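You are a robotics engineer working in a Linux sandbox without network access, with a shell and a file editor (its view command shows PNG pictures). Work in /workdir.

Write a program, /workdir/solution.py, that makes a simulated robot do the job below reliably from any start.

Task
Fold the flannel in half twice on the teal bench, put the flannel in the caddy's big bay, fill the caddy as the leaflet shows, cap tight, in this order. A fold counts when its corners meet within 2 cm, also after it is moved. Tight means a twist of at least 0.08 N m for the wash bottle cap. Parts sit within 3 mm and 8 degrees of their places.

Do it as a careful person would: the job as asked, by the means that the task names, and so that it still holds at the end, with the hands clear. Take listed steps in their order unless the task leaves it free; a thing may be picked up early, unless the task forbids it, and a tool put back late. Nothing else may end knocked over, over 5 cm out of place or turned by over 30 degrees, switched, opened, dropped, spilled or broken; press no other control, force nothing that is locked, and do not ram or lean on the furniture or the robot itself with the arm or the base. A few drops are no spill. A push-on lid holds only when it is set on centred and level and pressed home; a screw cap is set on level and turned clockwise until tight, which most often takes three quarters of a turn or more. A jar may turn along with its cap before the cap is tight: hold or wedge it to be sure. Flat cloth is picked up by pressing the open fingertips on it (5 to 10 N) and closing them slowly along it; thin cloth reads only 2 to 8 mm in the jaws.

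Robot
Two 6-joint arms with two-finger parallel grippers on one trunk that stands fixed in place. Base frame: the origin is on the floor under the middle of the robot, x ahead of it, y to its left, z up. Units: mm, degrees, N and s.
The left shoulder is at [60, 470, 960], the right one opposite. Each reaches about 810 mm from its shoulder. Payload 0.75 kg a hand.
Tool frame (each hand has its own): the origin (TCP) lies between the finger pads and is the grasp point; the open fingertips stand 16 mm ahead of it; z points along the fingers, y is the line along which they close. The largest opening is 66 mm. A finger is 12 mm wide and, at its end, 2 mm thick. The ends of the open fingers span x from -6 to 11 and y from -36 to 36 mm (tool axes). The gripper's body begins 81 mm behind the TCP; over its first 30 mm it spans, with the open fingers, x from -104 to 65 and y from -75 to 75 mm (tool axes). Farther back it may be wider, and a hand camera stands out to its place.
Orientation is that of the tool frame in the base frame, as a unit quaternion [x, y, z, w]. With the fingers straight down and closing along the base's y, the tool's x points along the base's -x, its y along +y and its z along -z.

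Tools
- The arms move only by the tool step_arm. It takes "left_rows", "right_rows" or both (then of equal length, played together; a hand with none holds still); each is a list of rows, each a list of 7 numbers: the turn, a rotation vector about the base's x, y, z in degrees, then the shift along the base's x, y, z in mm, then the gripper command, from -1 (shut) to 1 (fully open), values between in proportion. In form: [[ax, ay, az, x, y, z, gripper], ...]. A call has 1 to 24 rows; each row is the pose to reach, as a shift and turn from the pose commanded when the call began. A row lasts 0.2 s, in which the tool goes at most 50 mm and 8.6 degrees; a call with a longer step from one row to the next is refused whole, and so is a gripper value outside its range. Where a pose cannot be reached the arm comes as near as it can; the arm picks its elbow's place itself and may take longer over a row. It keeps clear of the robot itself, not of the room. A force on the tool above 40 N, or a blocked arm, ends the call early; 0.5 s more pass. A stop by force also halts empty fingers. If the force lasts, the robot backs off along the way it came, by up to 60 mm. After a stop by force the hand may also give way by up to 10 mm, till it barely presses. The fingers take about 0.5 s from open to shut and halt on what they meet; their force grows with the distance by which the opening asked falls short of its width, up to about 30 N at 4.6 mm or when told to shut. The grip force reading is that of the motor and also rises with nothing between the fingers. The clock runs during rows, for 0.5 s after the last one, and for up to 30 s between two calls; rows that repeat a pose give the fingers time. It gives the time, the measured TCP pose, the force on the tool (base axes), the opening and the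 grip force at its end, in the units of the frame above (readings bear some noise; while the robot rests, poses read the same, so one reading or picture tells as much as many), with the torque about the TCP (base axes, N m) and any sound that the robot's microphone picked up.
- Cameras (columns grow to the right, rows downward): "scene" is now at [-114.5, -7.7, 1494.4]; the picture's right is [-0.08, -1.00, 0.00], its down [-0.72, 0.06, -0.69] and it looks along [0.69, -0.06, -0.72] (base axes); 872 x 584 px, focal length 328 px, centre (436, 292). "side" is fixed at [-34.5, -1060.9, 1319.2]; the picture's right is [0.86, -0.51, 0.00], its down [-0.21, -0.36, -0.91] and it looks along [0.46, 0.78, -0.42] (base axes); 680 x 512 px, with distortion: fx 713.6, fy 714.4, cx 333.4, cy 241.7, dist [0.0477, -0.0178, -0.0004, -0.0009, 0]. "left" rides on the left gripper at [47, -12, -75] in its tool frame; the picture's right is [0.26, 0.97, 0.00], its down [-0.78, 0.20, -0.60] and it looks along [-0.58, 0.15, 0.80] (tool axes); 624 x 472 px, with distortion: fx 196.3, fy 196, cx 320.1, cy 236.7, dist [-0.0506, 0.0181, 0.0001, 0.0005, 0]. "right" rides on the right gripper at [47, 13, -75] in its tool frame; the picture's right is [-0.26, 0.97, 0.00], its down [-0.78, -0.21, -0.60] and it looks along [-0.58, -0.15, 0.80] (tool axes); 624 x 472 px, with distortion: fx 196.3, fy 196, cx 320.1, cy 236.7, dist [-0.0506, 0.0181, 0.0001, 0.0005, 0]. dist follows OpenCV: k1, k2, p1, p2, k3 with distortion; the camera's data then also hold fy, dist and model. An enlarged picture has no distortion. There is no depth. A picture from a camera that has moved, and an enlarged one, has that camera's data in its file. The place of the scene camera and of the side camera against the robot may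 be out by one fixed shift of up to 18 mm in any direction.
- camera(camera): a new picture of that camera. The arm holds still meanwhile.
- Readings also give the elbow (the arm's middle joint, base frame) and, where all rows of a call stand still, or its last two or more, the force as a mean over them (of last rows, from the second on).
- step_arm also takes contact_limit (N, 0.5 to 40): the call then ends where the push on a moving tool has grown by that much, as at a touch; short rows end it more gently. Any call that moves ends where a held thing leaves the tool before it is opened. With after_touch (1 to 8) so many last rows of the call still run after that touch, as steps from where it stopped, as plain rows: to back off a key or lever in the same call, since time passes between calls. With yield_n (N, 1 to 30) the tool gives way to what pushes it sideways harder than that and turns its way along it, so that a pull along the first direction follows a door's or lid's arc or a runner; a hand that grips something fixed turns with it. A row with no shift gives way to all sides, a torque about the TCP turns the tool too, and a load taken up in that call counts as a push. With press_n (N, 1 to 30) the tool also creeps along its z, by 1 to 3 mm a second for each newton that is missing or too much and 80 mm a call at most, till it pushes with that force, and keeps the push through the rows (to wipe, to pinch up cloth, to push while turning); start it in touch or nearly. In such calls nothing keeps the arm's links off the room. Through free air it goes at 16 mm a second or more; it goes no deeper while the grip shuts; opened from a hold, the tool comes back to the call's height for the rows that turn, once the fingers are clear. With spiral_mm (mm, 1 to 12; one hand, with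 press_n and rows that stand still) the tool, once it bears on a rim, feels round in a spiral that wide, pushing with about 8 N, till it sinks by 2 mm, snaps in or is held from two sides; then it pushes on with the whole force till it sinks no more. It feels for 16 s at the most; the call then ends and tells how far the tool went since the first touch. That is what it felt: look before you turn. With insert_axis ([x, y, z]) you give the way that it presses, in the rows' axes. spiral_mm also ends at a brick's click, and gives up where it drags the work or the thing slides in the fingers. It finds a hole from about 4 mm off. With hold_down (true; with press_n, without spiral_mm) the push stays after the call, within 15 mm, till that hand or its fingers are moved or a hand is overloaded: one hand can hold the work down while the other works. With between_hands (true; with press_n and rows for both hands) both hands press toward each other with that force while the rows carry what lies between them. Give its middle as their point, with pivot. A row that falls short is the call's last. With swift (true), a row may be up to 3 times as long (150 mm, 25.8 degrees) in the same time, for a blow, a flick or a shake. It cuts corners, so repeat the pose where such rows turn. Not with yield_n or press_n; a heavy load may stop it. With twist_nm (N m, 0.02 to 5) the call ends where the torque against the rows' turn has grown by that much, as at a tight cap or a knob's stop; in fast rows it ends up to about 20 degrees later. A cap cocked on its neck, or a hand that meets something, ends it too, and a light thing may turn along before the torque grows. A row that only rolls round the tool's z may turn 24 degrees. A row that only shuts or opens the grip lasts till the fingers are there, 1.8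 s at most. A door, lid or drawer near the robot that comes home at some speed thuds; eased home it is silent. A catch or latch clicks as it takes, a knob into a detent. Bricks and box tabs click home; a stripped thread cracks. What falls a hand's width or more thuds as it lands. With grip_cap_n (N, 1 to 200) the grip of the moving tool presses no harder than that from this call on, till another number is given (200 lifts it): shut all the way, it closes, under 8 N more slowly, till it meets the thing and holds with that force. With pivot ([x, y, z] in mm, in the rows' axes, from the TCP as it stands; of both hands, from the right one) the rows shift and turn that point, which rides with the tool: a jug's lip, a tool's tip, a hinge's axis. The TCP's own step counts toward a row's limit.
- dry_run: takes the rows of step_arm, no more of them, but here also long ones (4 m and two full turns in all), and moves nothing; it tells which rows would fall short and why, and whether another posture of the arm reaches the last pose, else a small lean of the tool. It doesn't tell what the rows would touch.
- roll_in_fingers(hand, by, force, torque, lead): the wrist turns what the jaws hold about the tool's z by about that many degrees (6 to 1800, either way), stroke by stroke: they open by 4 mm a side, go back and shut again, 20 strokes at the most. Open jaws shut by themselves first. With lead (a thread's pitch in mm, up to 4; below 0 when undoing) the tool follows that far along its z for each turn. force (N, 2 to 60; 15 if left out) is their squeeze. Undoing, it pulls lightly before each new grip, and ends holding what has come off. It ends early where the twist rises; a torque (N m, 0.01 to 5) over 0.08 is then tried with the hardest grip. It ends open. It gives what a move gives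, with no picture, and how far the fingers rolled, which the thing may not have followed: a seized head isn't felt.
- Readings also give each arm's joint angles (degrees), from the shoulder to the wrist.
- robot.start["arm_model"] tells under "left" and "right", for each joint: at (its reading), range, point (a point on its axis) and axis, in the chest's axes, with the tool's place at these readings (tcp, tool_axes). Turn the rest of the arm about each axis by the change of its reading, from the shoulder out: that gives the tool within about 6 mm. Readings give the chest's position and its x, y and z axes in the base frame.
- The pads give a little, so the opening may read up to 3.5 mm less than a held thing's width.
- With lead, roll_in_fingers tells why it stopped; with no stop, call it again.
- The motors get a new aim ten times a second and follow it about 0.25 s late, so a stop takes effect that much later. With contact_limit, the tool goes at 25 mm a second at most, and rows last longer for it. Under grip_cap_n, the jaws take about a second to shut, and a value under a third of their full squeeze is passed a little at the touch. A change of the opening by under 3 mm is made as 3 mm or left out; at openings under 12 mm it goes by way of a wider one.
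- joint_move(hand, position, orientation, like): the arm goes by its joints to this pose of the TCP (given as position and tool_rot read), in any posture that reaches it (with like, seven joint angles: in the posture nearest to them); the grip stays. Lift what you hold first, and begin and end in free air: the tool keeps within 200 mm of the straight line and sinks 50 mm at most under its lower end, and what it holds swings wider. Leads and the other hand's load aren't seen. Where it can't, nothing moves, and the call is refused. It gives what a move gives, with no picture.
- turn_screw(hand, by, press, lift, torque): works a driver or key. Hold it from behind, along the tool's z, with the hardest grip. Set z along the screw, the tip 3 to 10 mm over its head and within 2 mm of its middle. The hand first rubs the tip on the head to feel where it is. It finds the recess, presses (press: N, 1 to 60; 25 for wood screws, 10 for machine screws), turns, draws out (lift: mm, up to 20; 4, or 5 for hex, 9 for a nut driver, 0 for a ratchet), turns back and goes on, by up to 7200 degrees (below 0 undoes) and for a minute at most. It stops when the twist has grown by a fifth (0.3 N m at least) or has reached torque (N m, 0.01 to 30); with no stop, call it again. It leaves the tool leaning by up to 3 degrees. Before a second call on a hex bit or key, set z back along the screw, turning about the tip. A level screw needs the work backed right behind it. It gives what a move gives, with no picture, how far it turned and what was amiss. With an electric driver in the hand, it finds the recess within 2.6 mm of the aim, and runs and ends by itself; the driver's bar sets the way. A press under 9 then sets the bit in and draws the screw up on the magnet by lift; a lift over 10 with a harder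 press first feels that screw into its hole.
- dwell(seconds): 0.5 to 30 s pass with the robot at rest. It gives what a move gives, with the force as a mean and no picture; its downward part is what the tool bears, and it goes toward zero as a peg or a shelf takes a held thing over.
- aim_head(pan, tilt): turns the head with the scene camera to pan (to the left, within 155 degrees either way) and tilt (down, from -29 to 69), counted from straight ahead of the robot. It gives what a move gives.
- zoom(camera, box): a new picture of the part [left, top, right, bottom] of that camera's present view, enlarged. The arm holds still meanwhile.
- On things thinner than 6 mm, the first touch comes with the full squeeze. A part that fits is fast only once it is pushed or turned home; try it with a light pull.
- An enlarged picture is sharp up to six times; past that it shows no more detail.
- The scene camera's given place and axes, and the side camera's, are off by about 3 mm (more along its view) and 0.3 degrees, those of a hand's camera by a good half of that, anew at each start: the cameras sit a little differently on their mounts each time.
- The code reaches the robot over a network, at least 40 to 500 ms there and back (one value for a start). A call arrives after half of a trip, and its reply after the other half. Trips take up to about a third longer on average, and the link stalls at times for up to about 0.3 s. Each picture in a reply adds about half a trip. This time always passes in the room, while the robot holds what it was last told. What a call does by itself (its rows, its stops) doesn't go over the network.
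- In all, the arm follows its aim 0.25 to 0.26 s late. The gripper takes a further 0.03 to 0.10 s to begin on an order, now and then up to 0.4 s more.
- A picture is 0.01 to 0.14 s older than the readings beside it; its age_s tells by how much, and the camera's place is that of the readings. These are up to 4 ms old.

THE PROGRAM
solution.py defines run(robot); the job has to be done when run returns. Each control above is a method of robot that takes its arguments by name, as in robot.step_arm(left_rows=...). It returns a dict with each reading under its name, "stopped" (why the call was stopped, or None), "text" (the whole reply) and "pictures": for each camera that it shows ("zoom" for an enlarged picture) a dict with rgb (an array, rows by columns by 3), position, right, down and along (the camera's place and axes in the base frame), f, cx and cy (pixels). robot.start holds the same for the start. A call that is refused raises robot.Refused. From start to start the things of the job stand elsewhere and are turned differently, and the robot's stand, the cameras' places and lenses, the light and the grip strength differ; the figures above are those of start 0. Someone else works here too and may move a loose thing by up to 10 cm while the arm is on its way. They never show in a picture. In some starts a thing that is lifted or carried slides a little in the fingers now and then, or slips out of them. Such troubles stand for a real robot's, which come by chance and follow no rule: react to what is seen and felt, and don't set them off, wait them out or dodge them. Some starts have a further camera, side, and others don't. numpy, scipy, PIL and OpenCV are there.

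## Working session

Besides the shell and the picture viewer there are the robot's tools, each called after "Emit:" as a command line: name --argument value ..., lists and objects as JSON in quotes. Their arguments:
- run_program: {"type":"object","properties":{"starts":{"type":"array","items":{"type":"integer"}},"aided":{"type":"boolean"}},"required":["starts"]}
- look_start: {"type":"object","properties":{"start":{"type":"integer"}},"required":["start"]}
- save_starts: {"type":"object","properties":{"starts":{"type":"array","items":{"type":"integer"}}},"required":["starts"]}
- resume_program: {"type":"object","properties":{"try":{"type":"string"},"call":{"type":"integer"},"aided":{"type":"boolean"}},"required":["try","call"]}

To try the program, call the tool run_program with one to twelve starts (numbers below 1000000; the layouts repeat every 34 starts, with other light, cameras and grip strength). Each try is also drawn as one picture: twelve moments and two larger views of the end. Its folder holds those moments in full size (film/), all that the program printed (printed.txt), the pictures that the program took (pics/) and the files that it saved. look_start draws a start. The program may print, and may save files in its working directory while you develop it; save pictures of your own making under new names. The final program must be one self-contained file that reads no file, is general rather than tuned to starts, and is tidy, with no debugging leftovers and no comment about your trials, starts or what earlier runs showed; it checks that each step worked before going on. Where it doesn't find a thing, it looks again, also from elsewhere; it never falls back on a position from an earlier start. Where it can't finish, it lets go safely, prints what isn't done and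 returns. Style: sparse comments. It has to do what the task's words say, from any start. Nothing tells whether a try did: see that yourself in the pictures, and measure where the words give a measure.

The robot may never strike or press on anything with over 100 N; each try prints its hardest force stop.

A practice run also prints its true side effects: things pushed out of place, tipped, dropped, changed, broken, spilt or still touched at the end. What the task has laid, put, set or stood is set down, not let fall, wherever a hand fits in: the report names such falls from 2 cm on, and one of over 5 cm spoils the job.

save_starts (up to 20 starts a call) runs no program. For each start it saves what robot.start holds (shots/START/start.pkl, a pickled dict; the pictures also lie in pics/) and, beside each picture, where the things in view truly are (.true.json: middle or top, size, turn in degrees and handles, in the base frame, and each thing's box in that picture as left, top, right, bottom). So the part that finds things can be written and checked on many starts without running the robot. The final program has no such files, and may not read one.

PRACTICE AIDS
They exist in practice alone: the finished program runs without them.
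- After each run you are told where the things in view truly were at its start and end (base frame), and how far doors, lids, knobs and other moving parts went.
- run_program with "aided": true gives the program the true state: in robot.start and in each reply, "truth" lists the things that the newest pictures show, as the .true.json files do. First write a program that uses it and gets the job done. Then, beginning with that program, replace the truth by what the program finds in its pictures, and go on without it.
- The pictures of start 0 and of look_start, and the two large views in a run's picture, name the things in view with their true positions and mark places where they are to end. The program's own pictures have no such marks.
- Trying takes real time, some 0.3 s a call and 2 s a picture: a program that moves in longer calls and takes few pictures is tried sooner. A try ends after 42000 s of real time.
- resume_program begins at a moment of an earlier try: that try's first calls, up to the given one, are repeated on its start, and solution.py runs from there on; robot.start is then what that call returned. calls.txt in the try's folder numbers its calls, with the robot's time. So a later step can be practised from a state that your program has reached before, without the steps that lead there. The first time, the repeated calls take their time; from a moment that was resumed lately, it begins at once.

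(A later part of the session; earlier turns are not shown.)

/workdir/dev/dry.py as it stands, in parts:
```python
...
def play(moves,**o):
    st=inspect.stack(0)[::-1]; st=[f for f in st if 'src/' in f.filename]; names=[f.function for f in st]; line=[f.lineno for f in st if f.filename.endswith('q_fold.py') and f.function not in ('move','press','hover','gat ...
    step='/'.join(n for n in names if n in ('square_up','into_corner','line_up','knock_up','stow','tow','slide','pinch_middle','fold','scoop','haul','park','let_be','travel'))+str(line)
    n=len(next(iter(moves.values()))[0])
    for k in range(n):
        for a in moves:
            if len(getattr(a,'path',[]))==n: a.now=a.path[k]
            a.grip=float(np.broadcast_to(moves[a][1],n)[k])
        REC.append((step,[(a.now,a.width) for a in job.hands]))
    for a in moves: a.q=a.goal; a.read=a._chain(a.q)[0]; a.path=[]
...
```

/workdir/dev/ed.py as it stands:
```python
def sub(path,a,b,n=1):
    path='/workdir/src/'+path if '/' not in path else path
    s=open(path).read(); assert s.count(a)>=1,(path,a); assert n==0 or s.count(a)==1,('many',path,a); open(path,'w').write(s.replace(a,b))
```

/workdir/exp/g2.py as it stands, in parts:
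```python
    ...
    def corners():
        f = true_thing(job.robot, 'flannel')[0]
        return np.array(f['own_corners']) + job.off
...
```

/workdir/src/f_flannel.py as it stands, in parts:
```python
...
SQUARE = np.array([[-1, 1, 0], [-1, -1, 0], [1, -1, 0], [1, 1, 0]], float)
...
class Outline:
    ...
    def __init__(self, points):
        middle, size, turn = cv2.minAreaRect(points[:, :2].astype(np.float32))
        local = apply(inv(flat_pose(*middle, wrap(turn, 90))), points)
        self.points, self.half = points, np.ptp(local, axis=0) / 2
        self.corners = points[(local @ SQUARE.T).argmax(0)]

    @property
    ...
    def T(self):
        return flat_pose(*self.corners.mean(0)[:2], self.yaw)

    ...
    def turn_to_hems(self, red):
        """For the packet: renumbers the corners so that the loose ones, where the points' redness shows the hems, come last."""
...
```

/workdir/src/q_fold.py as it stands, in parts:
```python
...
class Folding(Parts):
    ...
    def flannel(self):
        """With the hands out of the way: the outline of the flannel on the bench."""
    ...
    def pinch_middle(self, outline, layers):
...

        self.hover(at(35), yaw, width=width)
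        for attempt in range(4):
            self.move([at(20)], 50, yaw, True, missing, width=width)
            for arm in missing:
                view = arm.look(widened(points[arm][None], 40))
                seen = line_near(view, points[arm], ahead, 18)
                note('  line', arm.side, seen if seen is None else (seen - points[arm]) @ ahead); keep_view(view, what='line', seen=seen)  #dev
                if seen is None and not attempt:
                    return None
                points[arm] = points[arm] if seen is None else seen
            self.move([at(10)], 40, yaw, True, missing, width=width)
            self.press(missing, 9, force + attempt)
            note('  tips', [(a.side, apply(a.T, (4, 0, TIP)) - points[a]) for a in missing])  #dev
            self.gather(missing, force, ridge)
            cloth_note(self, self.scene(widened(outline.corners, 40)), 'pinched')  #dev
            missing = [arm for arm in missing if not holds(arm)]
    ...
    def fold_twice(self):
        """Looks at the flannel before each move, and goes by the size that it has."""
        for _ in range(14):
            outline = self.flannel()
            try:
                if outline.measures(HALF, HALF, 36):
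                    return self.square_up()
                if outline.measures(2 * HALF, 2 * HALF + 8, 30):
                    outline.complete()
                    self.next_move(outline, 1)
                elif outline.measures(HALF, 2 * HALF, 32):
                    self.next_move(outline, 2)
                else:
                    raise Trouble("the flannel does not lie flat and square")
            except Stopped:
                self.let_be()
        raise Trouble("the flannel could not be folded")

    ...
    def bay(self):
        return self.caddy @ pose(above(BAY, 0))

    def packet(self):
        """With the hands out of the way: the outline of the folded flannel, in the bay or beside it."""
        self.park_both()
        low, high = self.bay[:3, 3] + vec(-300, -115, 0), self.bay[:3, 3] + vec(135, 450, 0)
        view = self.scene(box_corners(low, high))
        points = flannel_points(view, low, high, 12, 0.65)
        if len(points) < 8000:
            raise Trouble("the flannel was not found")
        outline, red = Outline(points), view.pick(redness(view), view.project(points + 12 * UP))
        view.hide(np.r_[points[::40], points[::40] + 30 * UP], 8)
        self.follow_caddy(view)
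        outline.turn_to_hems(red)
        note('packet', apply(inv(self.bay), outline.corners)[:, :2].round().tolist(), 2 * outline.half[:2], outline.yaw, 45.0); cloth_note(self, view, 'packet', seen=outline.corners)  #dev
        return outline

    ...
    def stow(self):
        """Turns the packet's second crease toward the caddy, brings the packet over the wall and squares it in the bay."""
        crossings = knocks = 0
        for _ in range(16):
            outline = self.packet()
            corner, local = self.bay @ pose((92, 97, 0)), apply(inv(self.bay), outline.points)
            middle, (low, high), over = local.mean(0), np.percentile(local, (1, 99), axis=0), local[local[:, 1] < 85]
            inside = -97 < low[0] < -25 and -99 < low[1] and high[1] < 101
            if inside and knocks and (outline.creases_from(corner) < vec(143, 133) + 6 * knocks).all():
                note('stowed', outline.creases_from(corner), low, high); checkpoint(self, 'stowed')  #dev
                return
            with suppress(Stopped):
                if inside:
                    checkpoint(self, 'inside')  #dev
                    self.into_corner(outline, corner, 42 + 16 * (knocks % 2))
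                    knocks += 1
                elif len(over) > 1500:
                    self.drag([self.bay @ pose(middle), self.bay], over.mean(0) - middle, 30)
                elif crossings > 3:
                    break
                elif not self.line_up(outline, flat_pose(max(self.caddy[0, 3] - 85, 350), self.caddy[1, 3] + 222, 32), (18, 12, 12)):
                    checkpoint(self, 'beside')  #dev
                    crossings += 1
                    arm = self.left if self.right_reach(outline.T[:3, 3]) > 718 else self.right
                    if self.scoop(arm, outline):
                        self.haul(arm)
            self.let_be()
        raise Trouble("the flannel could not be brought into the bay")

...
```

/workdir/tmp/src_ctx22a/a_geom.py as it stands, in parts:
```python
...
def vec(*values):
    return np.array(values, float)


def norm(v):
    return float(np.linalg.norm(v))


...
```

```bash
cd /workdir/dev; cat > /tmp/e.py <<'EOF'
from ed import sub
sub('q_fold.py', '''        outline.turn_to_hems(red)
''', '''        if outline.T[1, 3] > self.bay[1, 3] + 97:
            outline.turn_to_hems(red)
''')
sub('q_fold.py', '''< vec(143, 133) + 6 * knocks).all()''', '''< (147 + 3 * knocks, 129 + 2 * knocks)).all()''')
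sub('q_fold.py', '''                if seen is None and not attempt:''', '''                if seen is None and not (attempt or outline.steady):''')
sub('q_fold.py', '''        for _ in range(14):
            outline = self.flannel()
''', '''        corners = 0
        for _ in range(14):
            outline = self.flannel()
            outline.steady, corners = norm(outline.corners - corners) < 12, outline.corners.copy()
''')
sub('f_flannel.py', '''        self.corners = points[(local @ SQUARE.T).argmax(0)]
''', '''        self.corners, self.steady = points[(local @ SQUARE.T).argmax(0)], False
''')
EOF
python3 - < /tmp/e.py; cd ..; cp -r src tmp/src_ctx23a; ./build.py exp/all.py; cat src/p_parts.py
```

```text
2260 lines
# ---------------------------------------------------------------- the parts

PAD = vec(3.5, 0, 11)
# The ways to hold each kind: height of the pads, width, whether it is round there, squeeze, and a cost.
HOLDS = {
    "weight": [(29, 28, True, 30, 0)],
    "adapter": [(9.5, 38, True, 20, 0)],
    "stylus brush": [(27.5, 24.6, True, 15, 0)],
    "velvet brush": [(22, 34, False, 20, 0)],
    "bottle": [(48, 36, False, 15, 0), (72, 16, True, 20, 35)],
    "cap": [(9.5, 27, True, 12, 0)],
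}
# The leaflet's steps: part, its place and turn in the caddy, and the height of what it has to pass over.
SEATS = [("weight", SHORT_PEG, 0, 30.5), ("adapter", TALL_PEG, 0, 42.5), ("adapter", TALL_PEG + 18 * UP, 0, 42.5),
         ("stylus brush", SOCKET, 0, 28), ("velvet brush", LONG_FRAME, 90, RIM), ("bottle", SQUARE_FRAME, 0, 28)]
CAP_ON, CAP_TRAVEL = 73.0, 6.0


class Part:
    def __init__(self, name):
        self.name, self.T, self.seat, self.upset = name, None, None, False

    @property
    def kind(self):
        return KINDS[self.name]


class Parts(Bench):
    """Finds the loose parts and moves them with the right hand."""

    def __init__(self, robot):
        super().__init__(robot)
        self.parts = [Part(name) for name in KINDS for _ in range(2 if name == "adapter" else 1)]
        self.load = None

    def known(self, but=None):
        for part in self.parts:
            if part.seat is not None:
                part.T = self.caddy @ part.seat
        return [part for part in self.parts if part.T is not None and part is not but]

    def solids(self, but=None):
        room = [Solid(flat_pose(self.right.error[6] - 115, 0), 300, 700, -100, 95),
                Solid(self.leaflet @ pose((87, 0, 0)), 90, 214, 0, 310)]
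        return room + caddy_solids(self.caddy) + [s for part in self.known(but) for s in part_solids(part.kind, part.T)]

    # Finding

    def take_stock(self, view, low, high):
        """Brings the places of the loose parts up to date from a view of the bench within these bounds."""
        view = copy.copy(view)
        view.hide(apply(self.caddy, box_corners((-165, -103, 0), (165, 103, RIM))), 1)
        view.hide(apply(self.leaflet, PAGE * (1, 0.98, 1)), 0)
        for part in self.known():
            if part.seat is not None:
                view.hide(apply(part.T, part.kind.points), 2)
        for name, kind in KINDS.items():
            loose = [part for part in self.parts if part.name == name and part.seat is None]
            rests = kind.rests if any(part.upset for part in loose) else kind.rests[:len(loose) > 0]
            hits = [hit for rest in rests for hit in spot_parts(view, kind, low, high, rest)]
            for score, fit in sorted(hits, key=lambda hit: -hit[0] - 1.5 * hit[1].share):
                moves = [25 if part.T is None else norm((part.T - fit.T)[:2, 3]) for part in loose]
                if loose and min(moves) < 115 and view.sees(view.project(apply(fit.T, kind.middle)), 0):
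                    note('  stock', name, score, fit.share, fit.count, fit.T[:3, 3], fit.T[:3, 2])  #dev
                    part = loose.pop(np.argmin(moves))
                    part.T = shifted(fit.T, UP * (BENCH - apply(fit.T, kind.points)[:, 2].min()))
                    view.hide(apply(fit.T, kind.points), 2)

    def outlooks(self, near=None):
        """Views of the bench, with their bounds: from the hand about a place, from the head, then from all over."""
        arm = self.right
        low, high = self.area + vec(-220, -520, 0), self.area + vec(330, -40, 0)
        spots = [low + (high - low) * vec(a, b, 0) for a, b in ((0.6, 0.75), (0.25, 0.75), (0.25, 0.3), (0.7, 0.3))]
        for spot in ([] if near is None else [near]) + [None] + spots + [self.caddy[:3, 3]]:
            if spot is None:
                self.park(arm)
                yield self.scene(box_corners(low, high + 40 * UP)), low, high
                continue
            way, far = arm.bearing(spot), norm((spot - arm.shoulder)[:2])
            p = arm.shoulder + toward(way) * np.clip(far + 55, 260, 570)
            self.travel(hand_pose(vec(*p[:2], BENCH + 160), way, np.clip((far - 480) / 6, 0, 40)), width=OPEN)
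            yield arm.look(np.r_[ring(150, 0), ring(110, 70)] + vec(*spot[:2], BENCH)), spot - 150, spot + 150

    def search(self, wanted, near=None):
        """Looks about until these parts are found. Returns whether they are."""
        for k, (view, low, high) in enumerate(self.outlooks(near)):
            keep_view(view, what='search', low=low, high=high)  #dev
            for part in wanted:
                part.upset |= part.T is None and (k > 1 or near is not None)
            self.take_stock(view, low, high)
            if all(part.T is not None for part in wanted):
                return True
        return False

    def closely(self, part, doubt, view=None):
        """The pose of a part that is about where it is thought to be, as the hand sees it; else None."""
        view = view or self.right.look(widened(apply(part.T, part.kind.box), 18 + doubt))
        for other in self.known(part):
            if norm(apply(other.T, other.kind.middle) - view.eye) < norm(apply(part.T, part.kind.middle) - view.eye):
                view.hide(apply(other.T, other.kind.points))
        guesses = part.kind.either_way(part.T) if part.upset and part.seat is None else [part.T]
        fit, score, guess = max(((*locate(view, part.kind, T, standing_doubt(part.kind, T, doubt, 2, 1.5 * doubt)), T)
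                                 for T in guesses), key=lambda hit: hit[0].share)
        note('  closely', part.name, score, fit.share, fit.count, gap(fit.T, part.T) / vec(1, 1, 1, DEG, DEG, DEG))  #dev
        keep_view(view, what='closely', name=part.name, T=fit.T, guess=part.T)  #dev
        enough = np.interp(score, (0.05, 0.1, 0.35, 0.4, 0.7, 0.9), (1.1, 0.8, 0.6, 0.5, 0.5, 0.38))
        return as_level_as(fit.T, guess) if fit.share > enough else None

    def in_hand(self, part, view, held):
        """The pose of the held part in the tool frame, or None if it is not seen there."""
        guess = view.tool @ held
        axes = lever(guess[:3, 3] - apply(view.tool, PAD)) @ np.kron(np.eye(2), view.tool[:3, :3])
        for doubt in ((1, 0.4, 1.5, 0.8, 1.2, 0.8), (4, 0.6, 4, 2, 8, 3)):
            fit, score = locate(view, part.kind, guess, axes @ np.diag(doubt * vec(1, 1, 1, DEG, DEG, DEG)))
            note('  in hand', part.name, score, fit.share, fit.count, gap(inv(view.tool) @ fit.T, held) / vec(1, 1, 1, DEG, DEG, DEG))  #dev
            keep_view(view, what='held', name=part.name, T=fit.T, guess=guess)  #dev
            if fit.share > 0.58 and fit.count > 30:
                return inv(view.tool) @ fit.T
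        return None

    def caddy_in(self, view):
        """The caddy's pose as this view from the hand shows it."""
        for part in self.known():
            view.hide(apply(part.T, part.kind.points), 4)
        view.hide(apply(self.caddy, box_corners((-22, -93, 10), (155, 93, 24))))
        sigma = vec(2, 2, 2, 0.3 * DEG, 0.3 * DEG, 0.5 * DEG)
        fit = fit_caddy(view, self.caddy, np.diag(sigma ** 2))
        note('  caddy', fit.share, fit.count, gap(fit.T, self.caddy) / vec(1, 1, 1, DEG, DEG, DEG))  #dev
        if fit.share < 0.55 or fit.count < 60:
            return None
        self.caddy = flat_pose(*fit.T[:2, 3], heading(fit.T[:3, 0]))
        return fit.T

    # Planning

    def awkwardness(self, T):
        """A cost of this pose for the right arm; infinite if it is out of its range."""
        arm = self.right
        roll = abs(wrap(facing_of(T) - arm.bearing(T[:3, 3])))
        stretch, (bend, down) = arm.stretch(T), arm.bend(T)
        if stretch > -3 or roll > 125 or bend > 115 or down < 0 or apply(T, BODY)[:, 2].min() < BENCH + 7:
            return np.inf
        return roll / 15 + max(0, stretch + 25) / 4 + max(0, 22 - bend)

    def grasps(self, part):
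        """Ways to take a part, cheapest first: cost, tool pose in the part's frame, hold."""
        ways = []
        for hold in HOLDS[part.name]:
            height, _, is_round, _, cost = hold
            if lies(part.T):
                foot = heading(-part.T[:3, 2])
                poses = [(lean / 10, inv(part.T) @ hand_pose(apply(part.T, UP * (height + 1.5)), foot + turn, lean, foot))
                         for turn in (0, 180) for lean in (45, 38, 52, 0)]
            elif not stands(part.T):
                poses = [(0, inv(part.T) @ hand_pose(apply(part.T, UP * (height - 2.5)), facing, 53)) for facing in range(0, 360, 15)]
            else:
                poses = [(abs(lean) / 2 + 2 * abs(side) + 40 * bool(side),
                          hand_pose((0, 0, height + abs(lean) / 20), facing, lean) @ pose(R=rot((side * DEG, 0, 0))))
                         for facing in range(0, 360, 15 if is_round else part.kind.turn)
                         for lean in (0, 8, 16, 23, 30, 36, 42, 48, -8, -16)
                         for side in ((0,) if is_round else (0, -10, 10, -20, 20, -30, 30))]
            ways += [(cost + more + self.awkwardness(part.T @ G @ pose(-PAD)), G @ pose(-PAD), hold) for more, G in poses]
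        ways = [way for way in ways if way[0] < np.inf]
        solids = self.solids(part)
        for hold in HOLDS[part.name]:
            chosen = [k for k, way in enumerate(ways) if way[2] is hold]
            if chosen:
                poses = [part.T @ ways[k][1] @ pose((0, 0, -back)) for k in chosen for back in (0, 25)]
                room = clearance(poses, hand_points(min(hold[1] + 18, OPEN)), solids).reshape(-1, 2).min(1)
                for k, free in zip(chosen, room):
                    ways[k] = (ways[k][0] + crowding(free), *ways[k][1:])
        return sorted((way for way in ways if way[0] < np.inf), key=lambda way: way[0])

    def placings(self, part, held, width, target):
        """The cheapest way to have the held part at this pose, or at one that looks the same: cost and pose."""
        turns = [target @ flat_pose(0, 0, yaw, 0) for yaw in range(0, 360, part.kind.turn or 15)]
        poses = [T @ inv(held) for T in turns]
        costs = [self.awkwardness(T) + self.awkwardness(shifted(T, 40 * UP)) if T[2, 2] < -0.55 else np.inf for T in poses]
        room = clearance(poses, hand_points(width + 10), self.solids(part))
        return min(((cost / 2 + crowding(free), T) for cost, free, T in zip(costs, room, turns)), key=lambda way: way[0])

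    def travel(self, T, load=None, arm=None, **options):
        """Takes a hand up, over everything and down to T. load: points of what it holds, in its frame."""
        arm = arm or self.right
        arm.sync()
        points = hand_points(arm.width) if load is None else np.r_[hand_points(arm.width), load]
        solids = self.solids() + [Solid(flat_pose(0, 0), 2000, 2000, -100, 20 if load is not None else 85)]
        for height in range(0, 260, 10):
            ends = [arm.raised(end, height) for end in (arm.aim, T)]
            way = arm.arc(*ends, 25)
            if clearance(way, points, solids).min() >= 14:
                break
        arm.go(ends[0], *arm.arc(*ends)[1:], T, **options)

    # Handling

    def still_fits(self, part, G, doubt):
        """Brings the part's pose up to date from close by. Returns whether the planned grasp of it is still good."""
        planned, part.T = part.T, self.closely(part, doubt)
        if part.T is None or norm(gap(part.T, planned) * vec(1, 1, 0, 0, 0, 40)) > 15:
            return False
        return self.right.stretch(part.T @ G) < 0

    def pick(self, part, target, near=None):
        """Takes a part so that it can be brought to the target. The load is then: part, pose in the hand, hold."""
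        arm = self.right
        for _ in range(6):
            if part.T is None and not self.search([part], near):
                raise Trouble(f"the {part.name} was not found")
            ways = self.grasps(part)
            if not ways:
                raise Trouble(f"there is no way to take the {part.name}")
            cost, G, hold = min(((cost + min(self.placings(part, inv(G), hold[1], target)[0], 100), G, hold)
                                 for cost, G, hold in ways[:25]), key=lambda way: way[0])
            note('pick', part.name, cost, 'tilt', 180 - tilt_of(G), 'facing', facing_of(part.T @ G), hold)  #dev
            opening, near = min(hold[1] + 18, OPEN), apply(part.T, part.kind.middle)
            above = max(part.kind.height - hold[0], 15 * lies(part.T)) + 14
            self.travel(part.T @ G @ pose((0, 0, -above - 30)), width=opening)
            if not self.still_fits(part, G, 6):
                continue
            arm.go(part.T @ G @ pose((0, 0, -above)), speed=80, trim=True)
            if not self.still_fits(part, G, 2):
                continue
            arm.go(part.T @ G, speed=50, trim=True)
            arm.settle(part.T @ G, PAD, within=1.2, depth=1.5, turn=2.0, tries=4)
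            held = inv(arm.T) @ part.T
            arm.set_width(hold[1] + 5)
            arm.set_width(0, grip_cap_n=hold[3])
            note('  gripped', arm.width, float(arm.value('grasp_force')), gap(held, inv(G))[:3])  #dev
            if abs(arm.width - hold[1] + 1) < 4:
                self.load, part.T = (part, shifted(held, vec(0, -apply(held, UP * hold[0])[1], 0)), hold), None
                return
            self.let_go(part, hold)
        raise Trouble(f"the {part.name} could not be picked up")

    def let_go(self, part, hold):
        arm, self.load = self.right, None
        arm.set_width(min(hold[1] + 9, OPEN), 2)
        arm.go(arm.aim @ pose((0, 0, -(part.kind.height - hold[0] + 25))), speed=60)

    def held_now(self, part, held, around):
        """Looks at the held part and at these points. Returns the view, and the part's pose in the hand."""
        arm = self.right
        view = arm.look(np.r_[apply(arm.T @ held, widened(part.kind.box, 8)), around])
        seen = self.in_hand(part, view, held)
        if seen is None and arm.width < 10:
            raise Stopped("the fingers hold nothing")
        held = held if seen is None else seen
        view.hide(apply(view.tool @ held, part.kind.points), 5)
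        return view, held

    def insert(self, part, held, hold, seat, top):
        """Brings the held part over its seat, lowers it and lets go once it has gone in; else sets it down."""
        arm = self.right
        cost, target = self.placings(part, held, hold[1], self.caddy @ seat)
        if cost == np.inf or not hold[2] and abs(held[1, 2]) > 0.1:
            return self.set_down(part, held, hold)
        seat = inv(self.caddy) @ target
        over = top - seat[2, 3]
        self.travel(shifted(target, UP * (over + 12)) @ inv(held), apply(held, part.kind.points[::7]), speed=130)
        for _ in range(5):
            view, held = self.held_now(part, held, apply(target, ring(80, 0)))
            caddy = self.caddy_in(view)
            if caddy is None:
                caddy = self.regain_caddy(part, held)
                self.travel(shifted(caddy @ seat, UP * (over + 12)) @ inv(held), apply(held, part.kind.points[::7]))
            target = caddy @ seat
            foot, ready = held[:3, 3], shifted(target, UP * (over + 3)) @ inv(held)
            arm.go(ready, speed=40, trim=True)
            arm.settle(ready, foot, within=1.0, depth=1.5, turn=1.2)
            if norm((apply(arm.T, foot) - target[:3, 3])[:2]) > 4:
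                continue
            arm.go(shifted(target, UP * max(over - 8, -1)) @ inv(held), speed=25, trim=True)
            note('  entered', apply(arm.T, foot) - target[:3, 3], over, arm.value('wrist_force'))  #dev
            if apply(arm.T, foot)[2] - target[2, 3] < over - 4:
                arm.go(shifted(target, -2 * UP) @ inv(held), speed=35)
                note('  down', apply(arm.T, foot) - target[:3, 3], arm.value('wrist_force'))  #dev
                if np.abs(apply(arm.T, foot) - target[:3, 3]).max() < 4:
                    part.seat = seat
                    return self.let_go(part, hold)
            arm.go(shifted(target, UP * (over + 7)) @ inv(held), speed=40)
        self.set_down(part, held, hold)

    def regain_caddy(self, part, held):
        """With a part in the hand: finds the caddy again in a wide view, or else with the scene camera."""
        view = self.right.look()
        view.hide(apply(view.tool @ held, part.kind.points), 5)
        caddy = self.caddy_in(view)
        if caddy is None:
            self.find_caddy()
        return self.caddy if caddy is None else caddy

    def set_down(self, part, held, hold):
        """Puts the held part on a free place of the bench where it is easy to take up again;
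        on its side, unless it stood upright."""
        arm, kind, solids = self.right, part.kind, self.solids(part)
        spots = self.area + lattice((-120, -350, 0), (160, -170, 0), 20)
        room = np.min([solid.distance(spots + 10 * UP) for solid in solids], 0)
        spot = spots[np.argmax(np.minimum(room, 90) - abs(np.linalg.norm((spots - arm.shoulder)[:, :2], axis=1) - 400) / 8)]
        rest = np.eye(4)
        if not stands(arm.T @ held):
            rest = kind.on_side @ pose(R=rot(UP * -heading(held[2, :3]) * DEG))
        turns = [flat_pose(*spot[:2], arm.bearing(spot) + yaw) @ rest for yaw in range(-180, 180, 15)]
        room = clearance([T @ inv(held) for T in turns], hand_points(hold[1] + 10), solids)
        again = [self.awkwardness(hand_pose(spot, heading(-T[:3, 2]), 45 * lies(T))) for T in turns]
        target = turns[np.argmin([self.awkwardness(T @ inv(held)) + min(crowding(free), 500) + min(cost, 100) * lies(T)
                                  for T, free, cost in zip(turns, room, again)])]
        note('set down', part.name, spot)  #dev
        self.travel(shifted(target, 20 * UP) @ inv(held), apply(held, kind.points[::7]), speed=130)
        held = self.held_now(part, held, ring(50, 0) + spot)[1]
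        arm.go(shifted(target, 6 * UP) @ inv(held), speed=40, trim=True)
        arm.go(shifted(target, -2 * UP) @ inv(held), speed=25, trim=True)
        part.T = target
        self.let_go(part, hold)

    def unload(self):
        if self.load:
            self.rise(self.right, self.right.aim[2, 3] - BENCH + 35)
            self.set_down(*self.load)

    def seated(self, part):
        """How far over its seat the part is seen to stand; None if it is not seen there."""
        self.known()
        view = self.right.look(np.r_[apply(part.T, part.kind.box), apply(self.caddy @ part.seat, ring(80, 0))])
        caddy = self.caddy_in(copy.copy(view))
        part.T = (self.caddy if caddy is None else caddy) @ part.seat
        planned, seen = part.T, self.closely(part, 2, view)
        if seen is None or norm((seen - planned)[:2, 3]) > 3:
            return None
        return seen[2, 3] - planned[2, 3]

    def put(self, name, seat, top):
        """Puts a part of this kind in a seat of the caddy, and sees that it is there."""
        arm, near = self.right, None
        part = min((part for part in self.parts if part.name == name and part.seat is None), key=lambda part: part.T is None)
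        for _ in range(8):
            try:
                self.unload()
                self.pick(part, self.caddy @ seat, near)
                arm.go(arm.raised(arm.aim, arm.aim[2, 3] - BENCH + 15), speed=50)
                self.insert(*self.load, seat, top)
            except Stopped:
                if not self.load or arm.width < 10:
                    near, part.T, part.seat = apply(arm.T, PAD), None, None
                    self.let_go(part, HOLDS[name][0])
                continue
            if part.seat is not None:
                rise = self.seated(part)
                note('SEATED', name, rise)  #dev
                if rise is not None and -6 < rise < 3.5:
                    return
                part.seat = None
        raise Trouble(f"the {name} could not be put in its place")

    # The cap

    def about(self, cap, roll):
        middle = apply(cap.T, 8 * UP)
        return hand_pose(middle, self.right.bearing(middle) + roll) @ pose((-1.5, 0, -PAD[2]))

    def twist(self, cap, by, step):
        """Grips the cap from above and turns it clockwise. Returns whether it resisted."""
        arm, resisted = self.right, False
        turns = np.arange(by / 2, -by / 2 - 0.1, -step)
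        arm.go(*(self.about(cap, turn) for turn in np.linspace(arm.roll, turns[0], 4)[1:]), width=42, speed=120)
        arm.settle(self.about(cap, turns[0]), PAD, within=1.0, depth=1.5, turn=1.2)
        arm.set_width(32)
        arm.set_width(0, grip_cap_n=17)
        try:
            if abs(arm.width - 25.5) < 3:
                arm.follow([self.about(cap, turn) for turn in turns[1:]], twist_nm=0.12)
        except Stopped as stop:
            resisted = "torque" in str(stop)
        note('  twist', by, resisted, turns[0] - arm.roll, arm.width, arm.value('wrist_torque'), arm.value('wrist_force'))  #dev
        arm.set_width(42)
        arm.sync()
        return resisted

    def unhooked(self, cap):
        """How high the cap stands. One that is caught on a fingertip comes free as the loose jaws roll round it."""
        arm, low = self.right, cap.T
        for roll in (40, 60, 80, None):
            rise = self.seated(cap)
            if rise is not None or roll is None:
                return rise
            cap.T = low
            arm.set_width(31)
            arm.go(self.about(cap, arm.roll + roll * np.sign(0.5 - arm.roll)), speed=60)
            arm.set_width(42, 2)

    def screw_down(self, cap):
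        """Turns the cap until it is down on the bottle and twice in a row resists the twist."""
        arm = self.right
        self.known()
        above = apply(cap.T, 45 * UP)
        if norm(above - arm.aim[:3, 3]) > 60:
            self.travel(hand_pose(above, arm.bearing(above)), width=42)
        arm.go(hand_pose(above, arm.facing), width=42, speed=80)
        rise, stops = self.seated(cap), 0
        for _ in range(14):
            if rise is None or stops == 2:
                break
            cap.T = shifted(cap.T, rise * UP)
            stops = stops + 1 if self.twist(cap, *((45, 2.5) if stops else (230, 4.8))) else 0
            rise = self.unhooked(cap)
            note('CAP', rise, stops, [(t['yaw'], t['foot_top_z'][0], t['centre']) for n in ('wash bottle cap', 'record wash bottle') for t in true_thing(self.robot, n)])  #dev
        arm.go(shifted(arm.aim, 40 * UP), speed=60)
        return stops == 2 and rise is not None and rise < -CAP_TRAVEL / 2

    def fill(self):
        self.search(self.parts)
        for name, at, yaw, top in SEATS[sum(part.seat is not None for part in self.parts):]:
            self.put(name, pose(at) @ flat_pose(0, 0, yaw, 0), top)
            checkpoint(self, 'part%d' % sum(p.seat is not None for p in self.parts))  #dev

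    def cap_bottle(self):
        bottle, cap = (next(part for part in self.parts if part.name == name) for name in ("bottle", "cap"))
        if cap.seat is None:
            self.put("cap", bottle.seat @ pose((0, 0, CAP_ON)), FLOOR + bottle.kind.height)
        checkpoint(self, 'capon')  #dev
        if not self.screw_down(cap):
            raise Trouble("the cap is not screwed tight")


def crowding(free):
    return np.inf if free < 2.5 else max(0, 12 - free) ** 2 / 3
```

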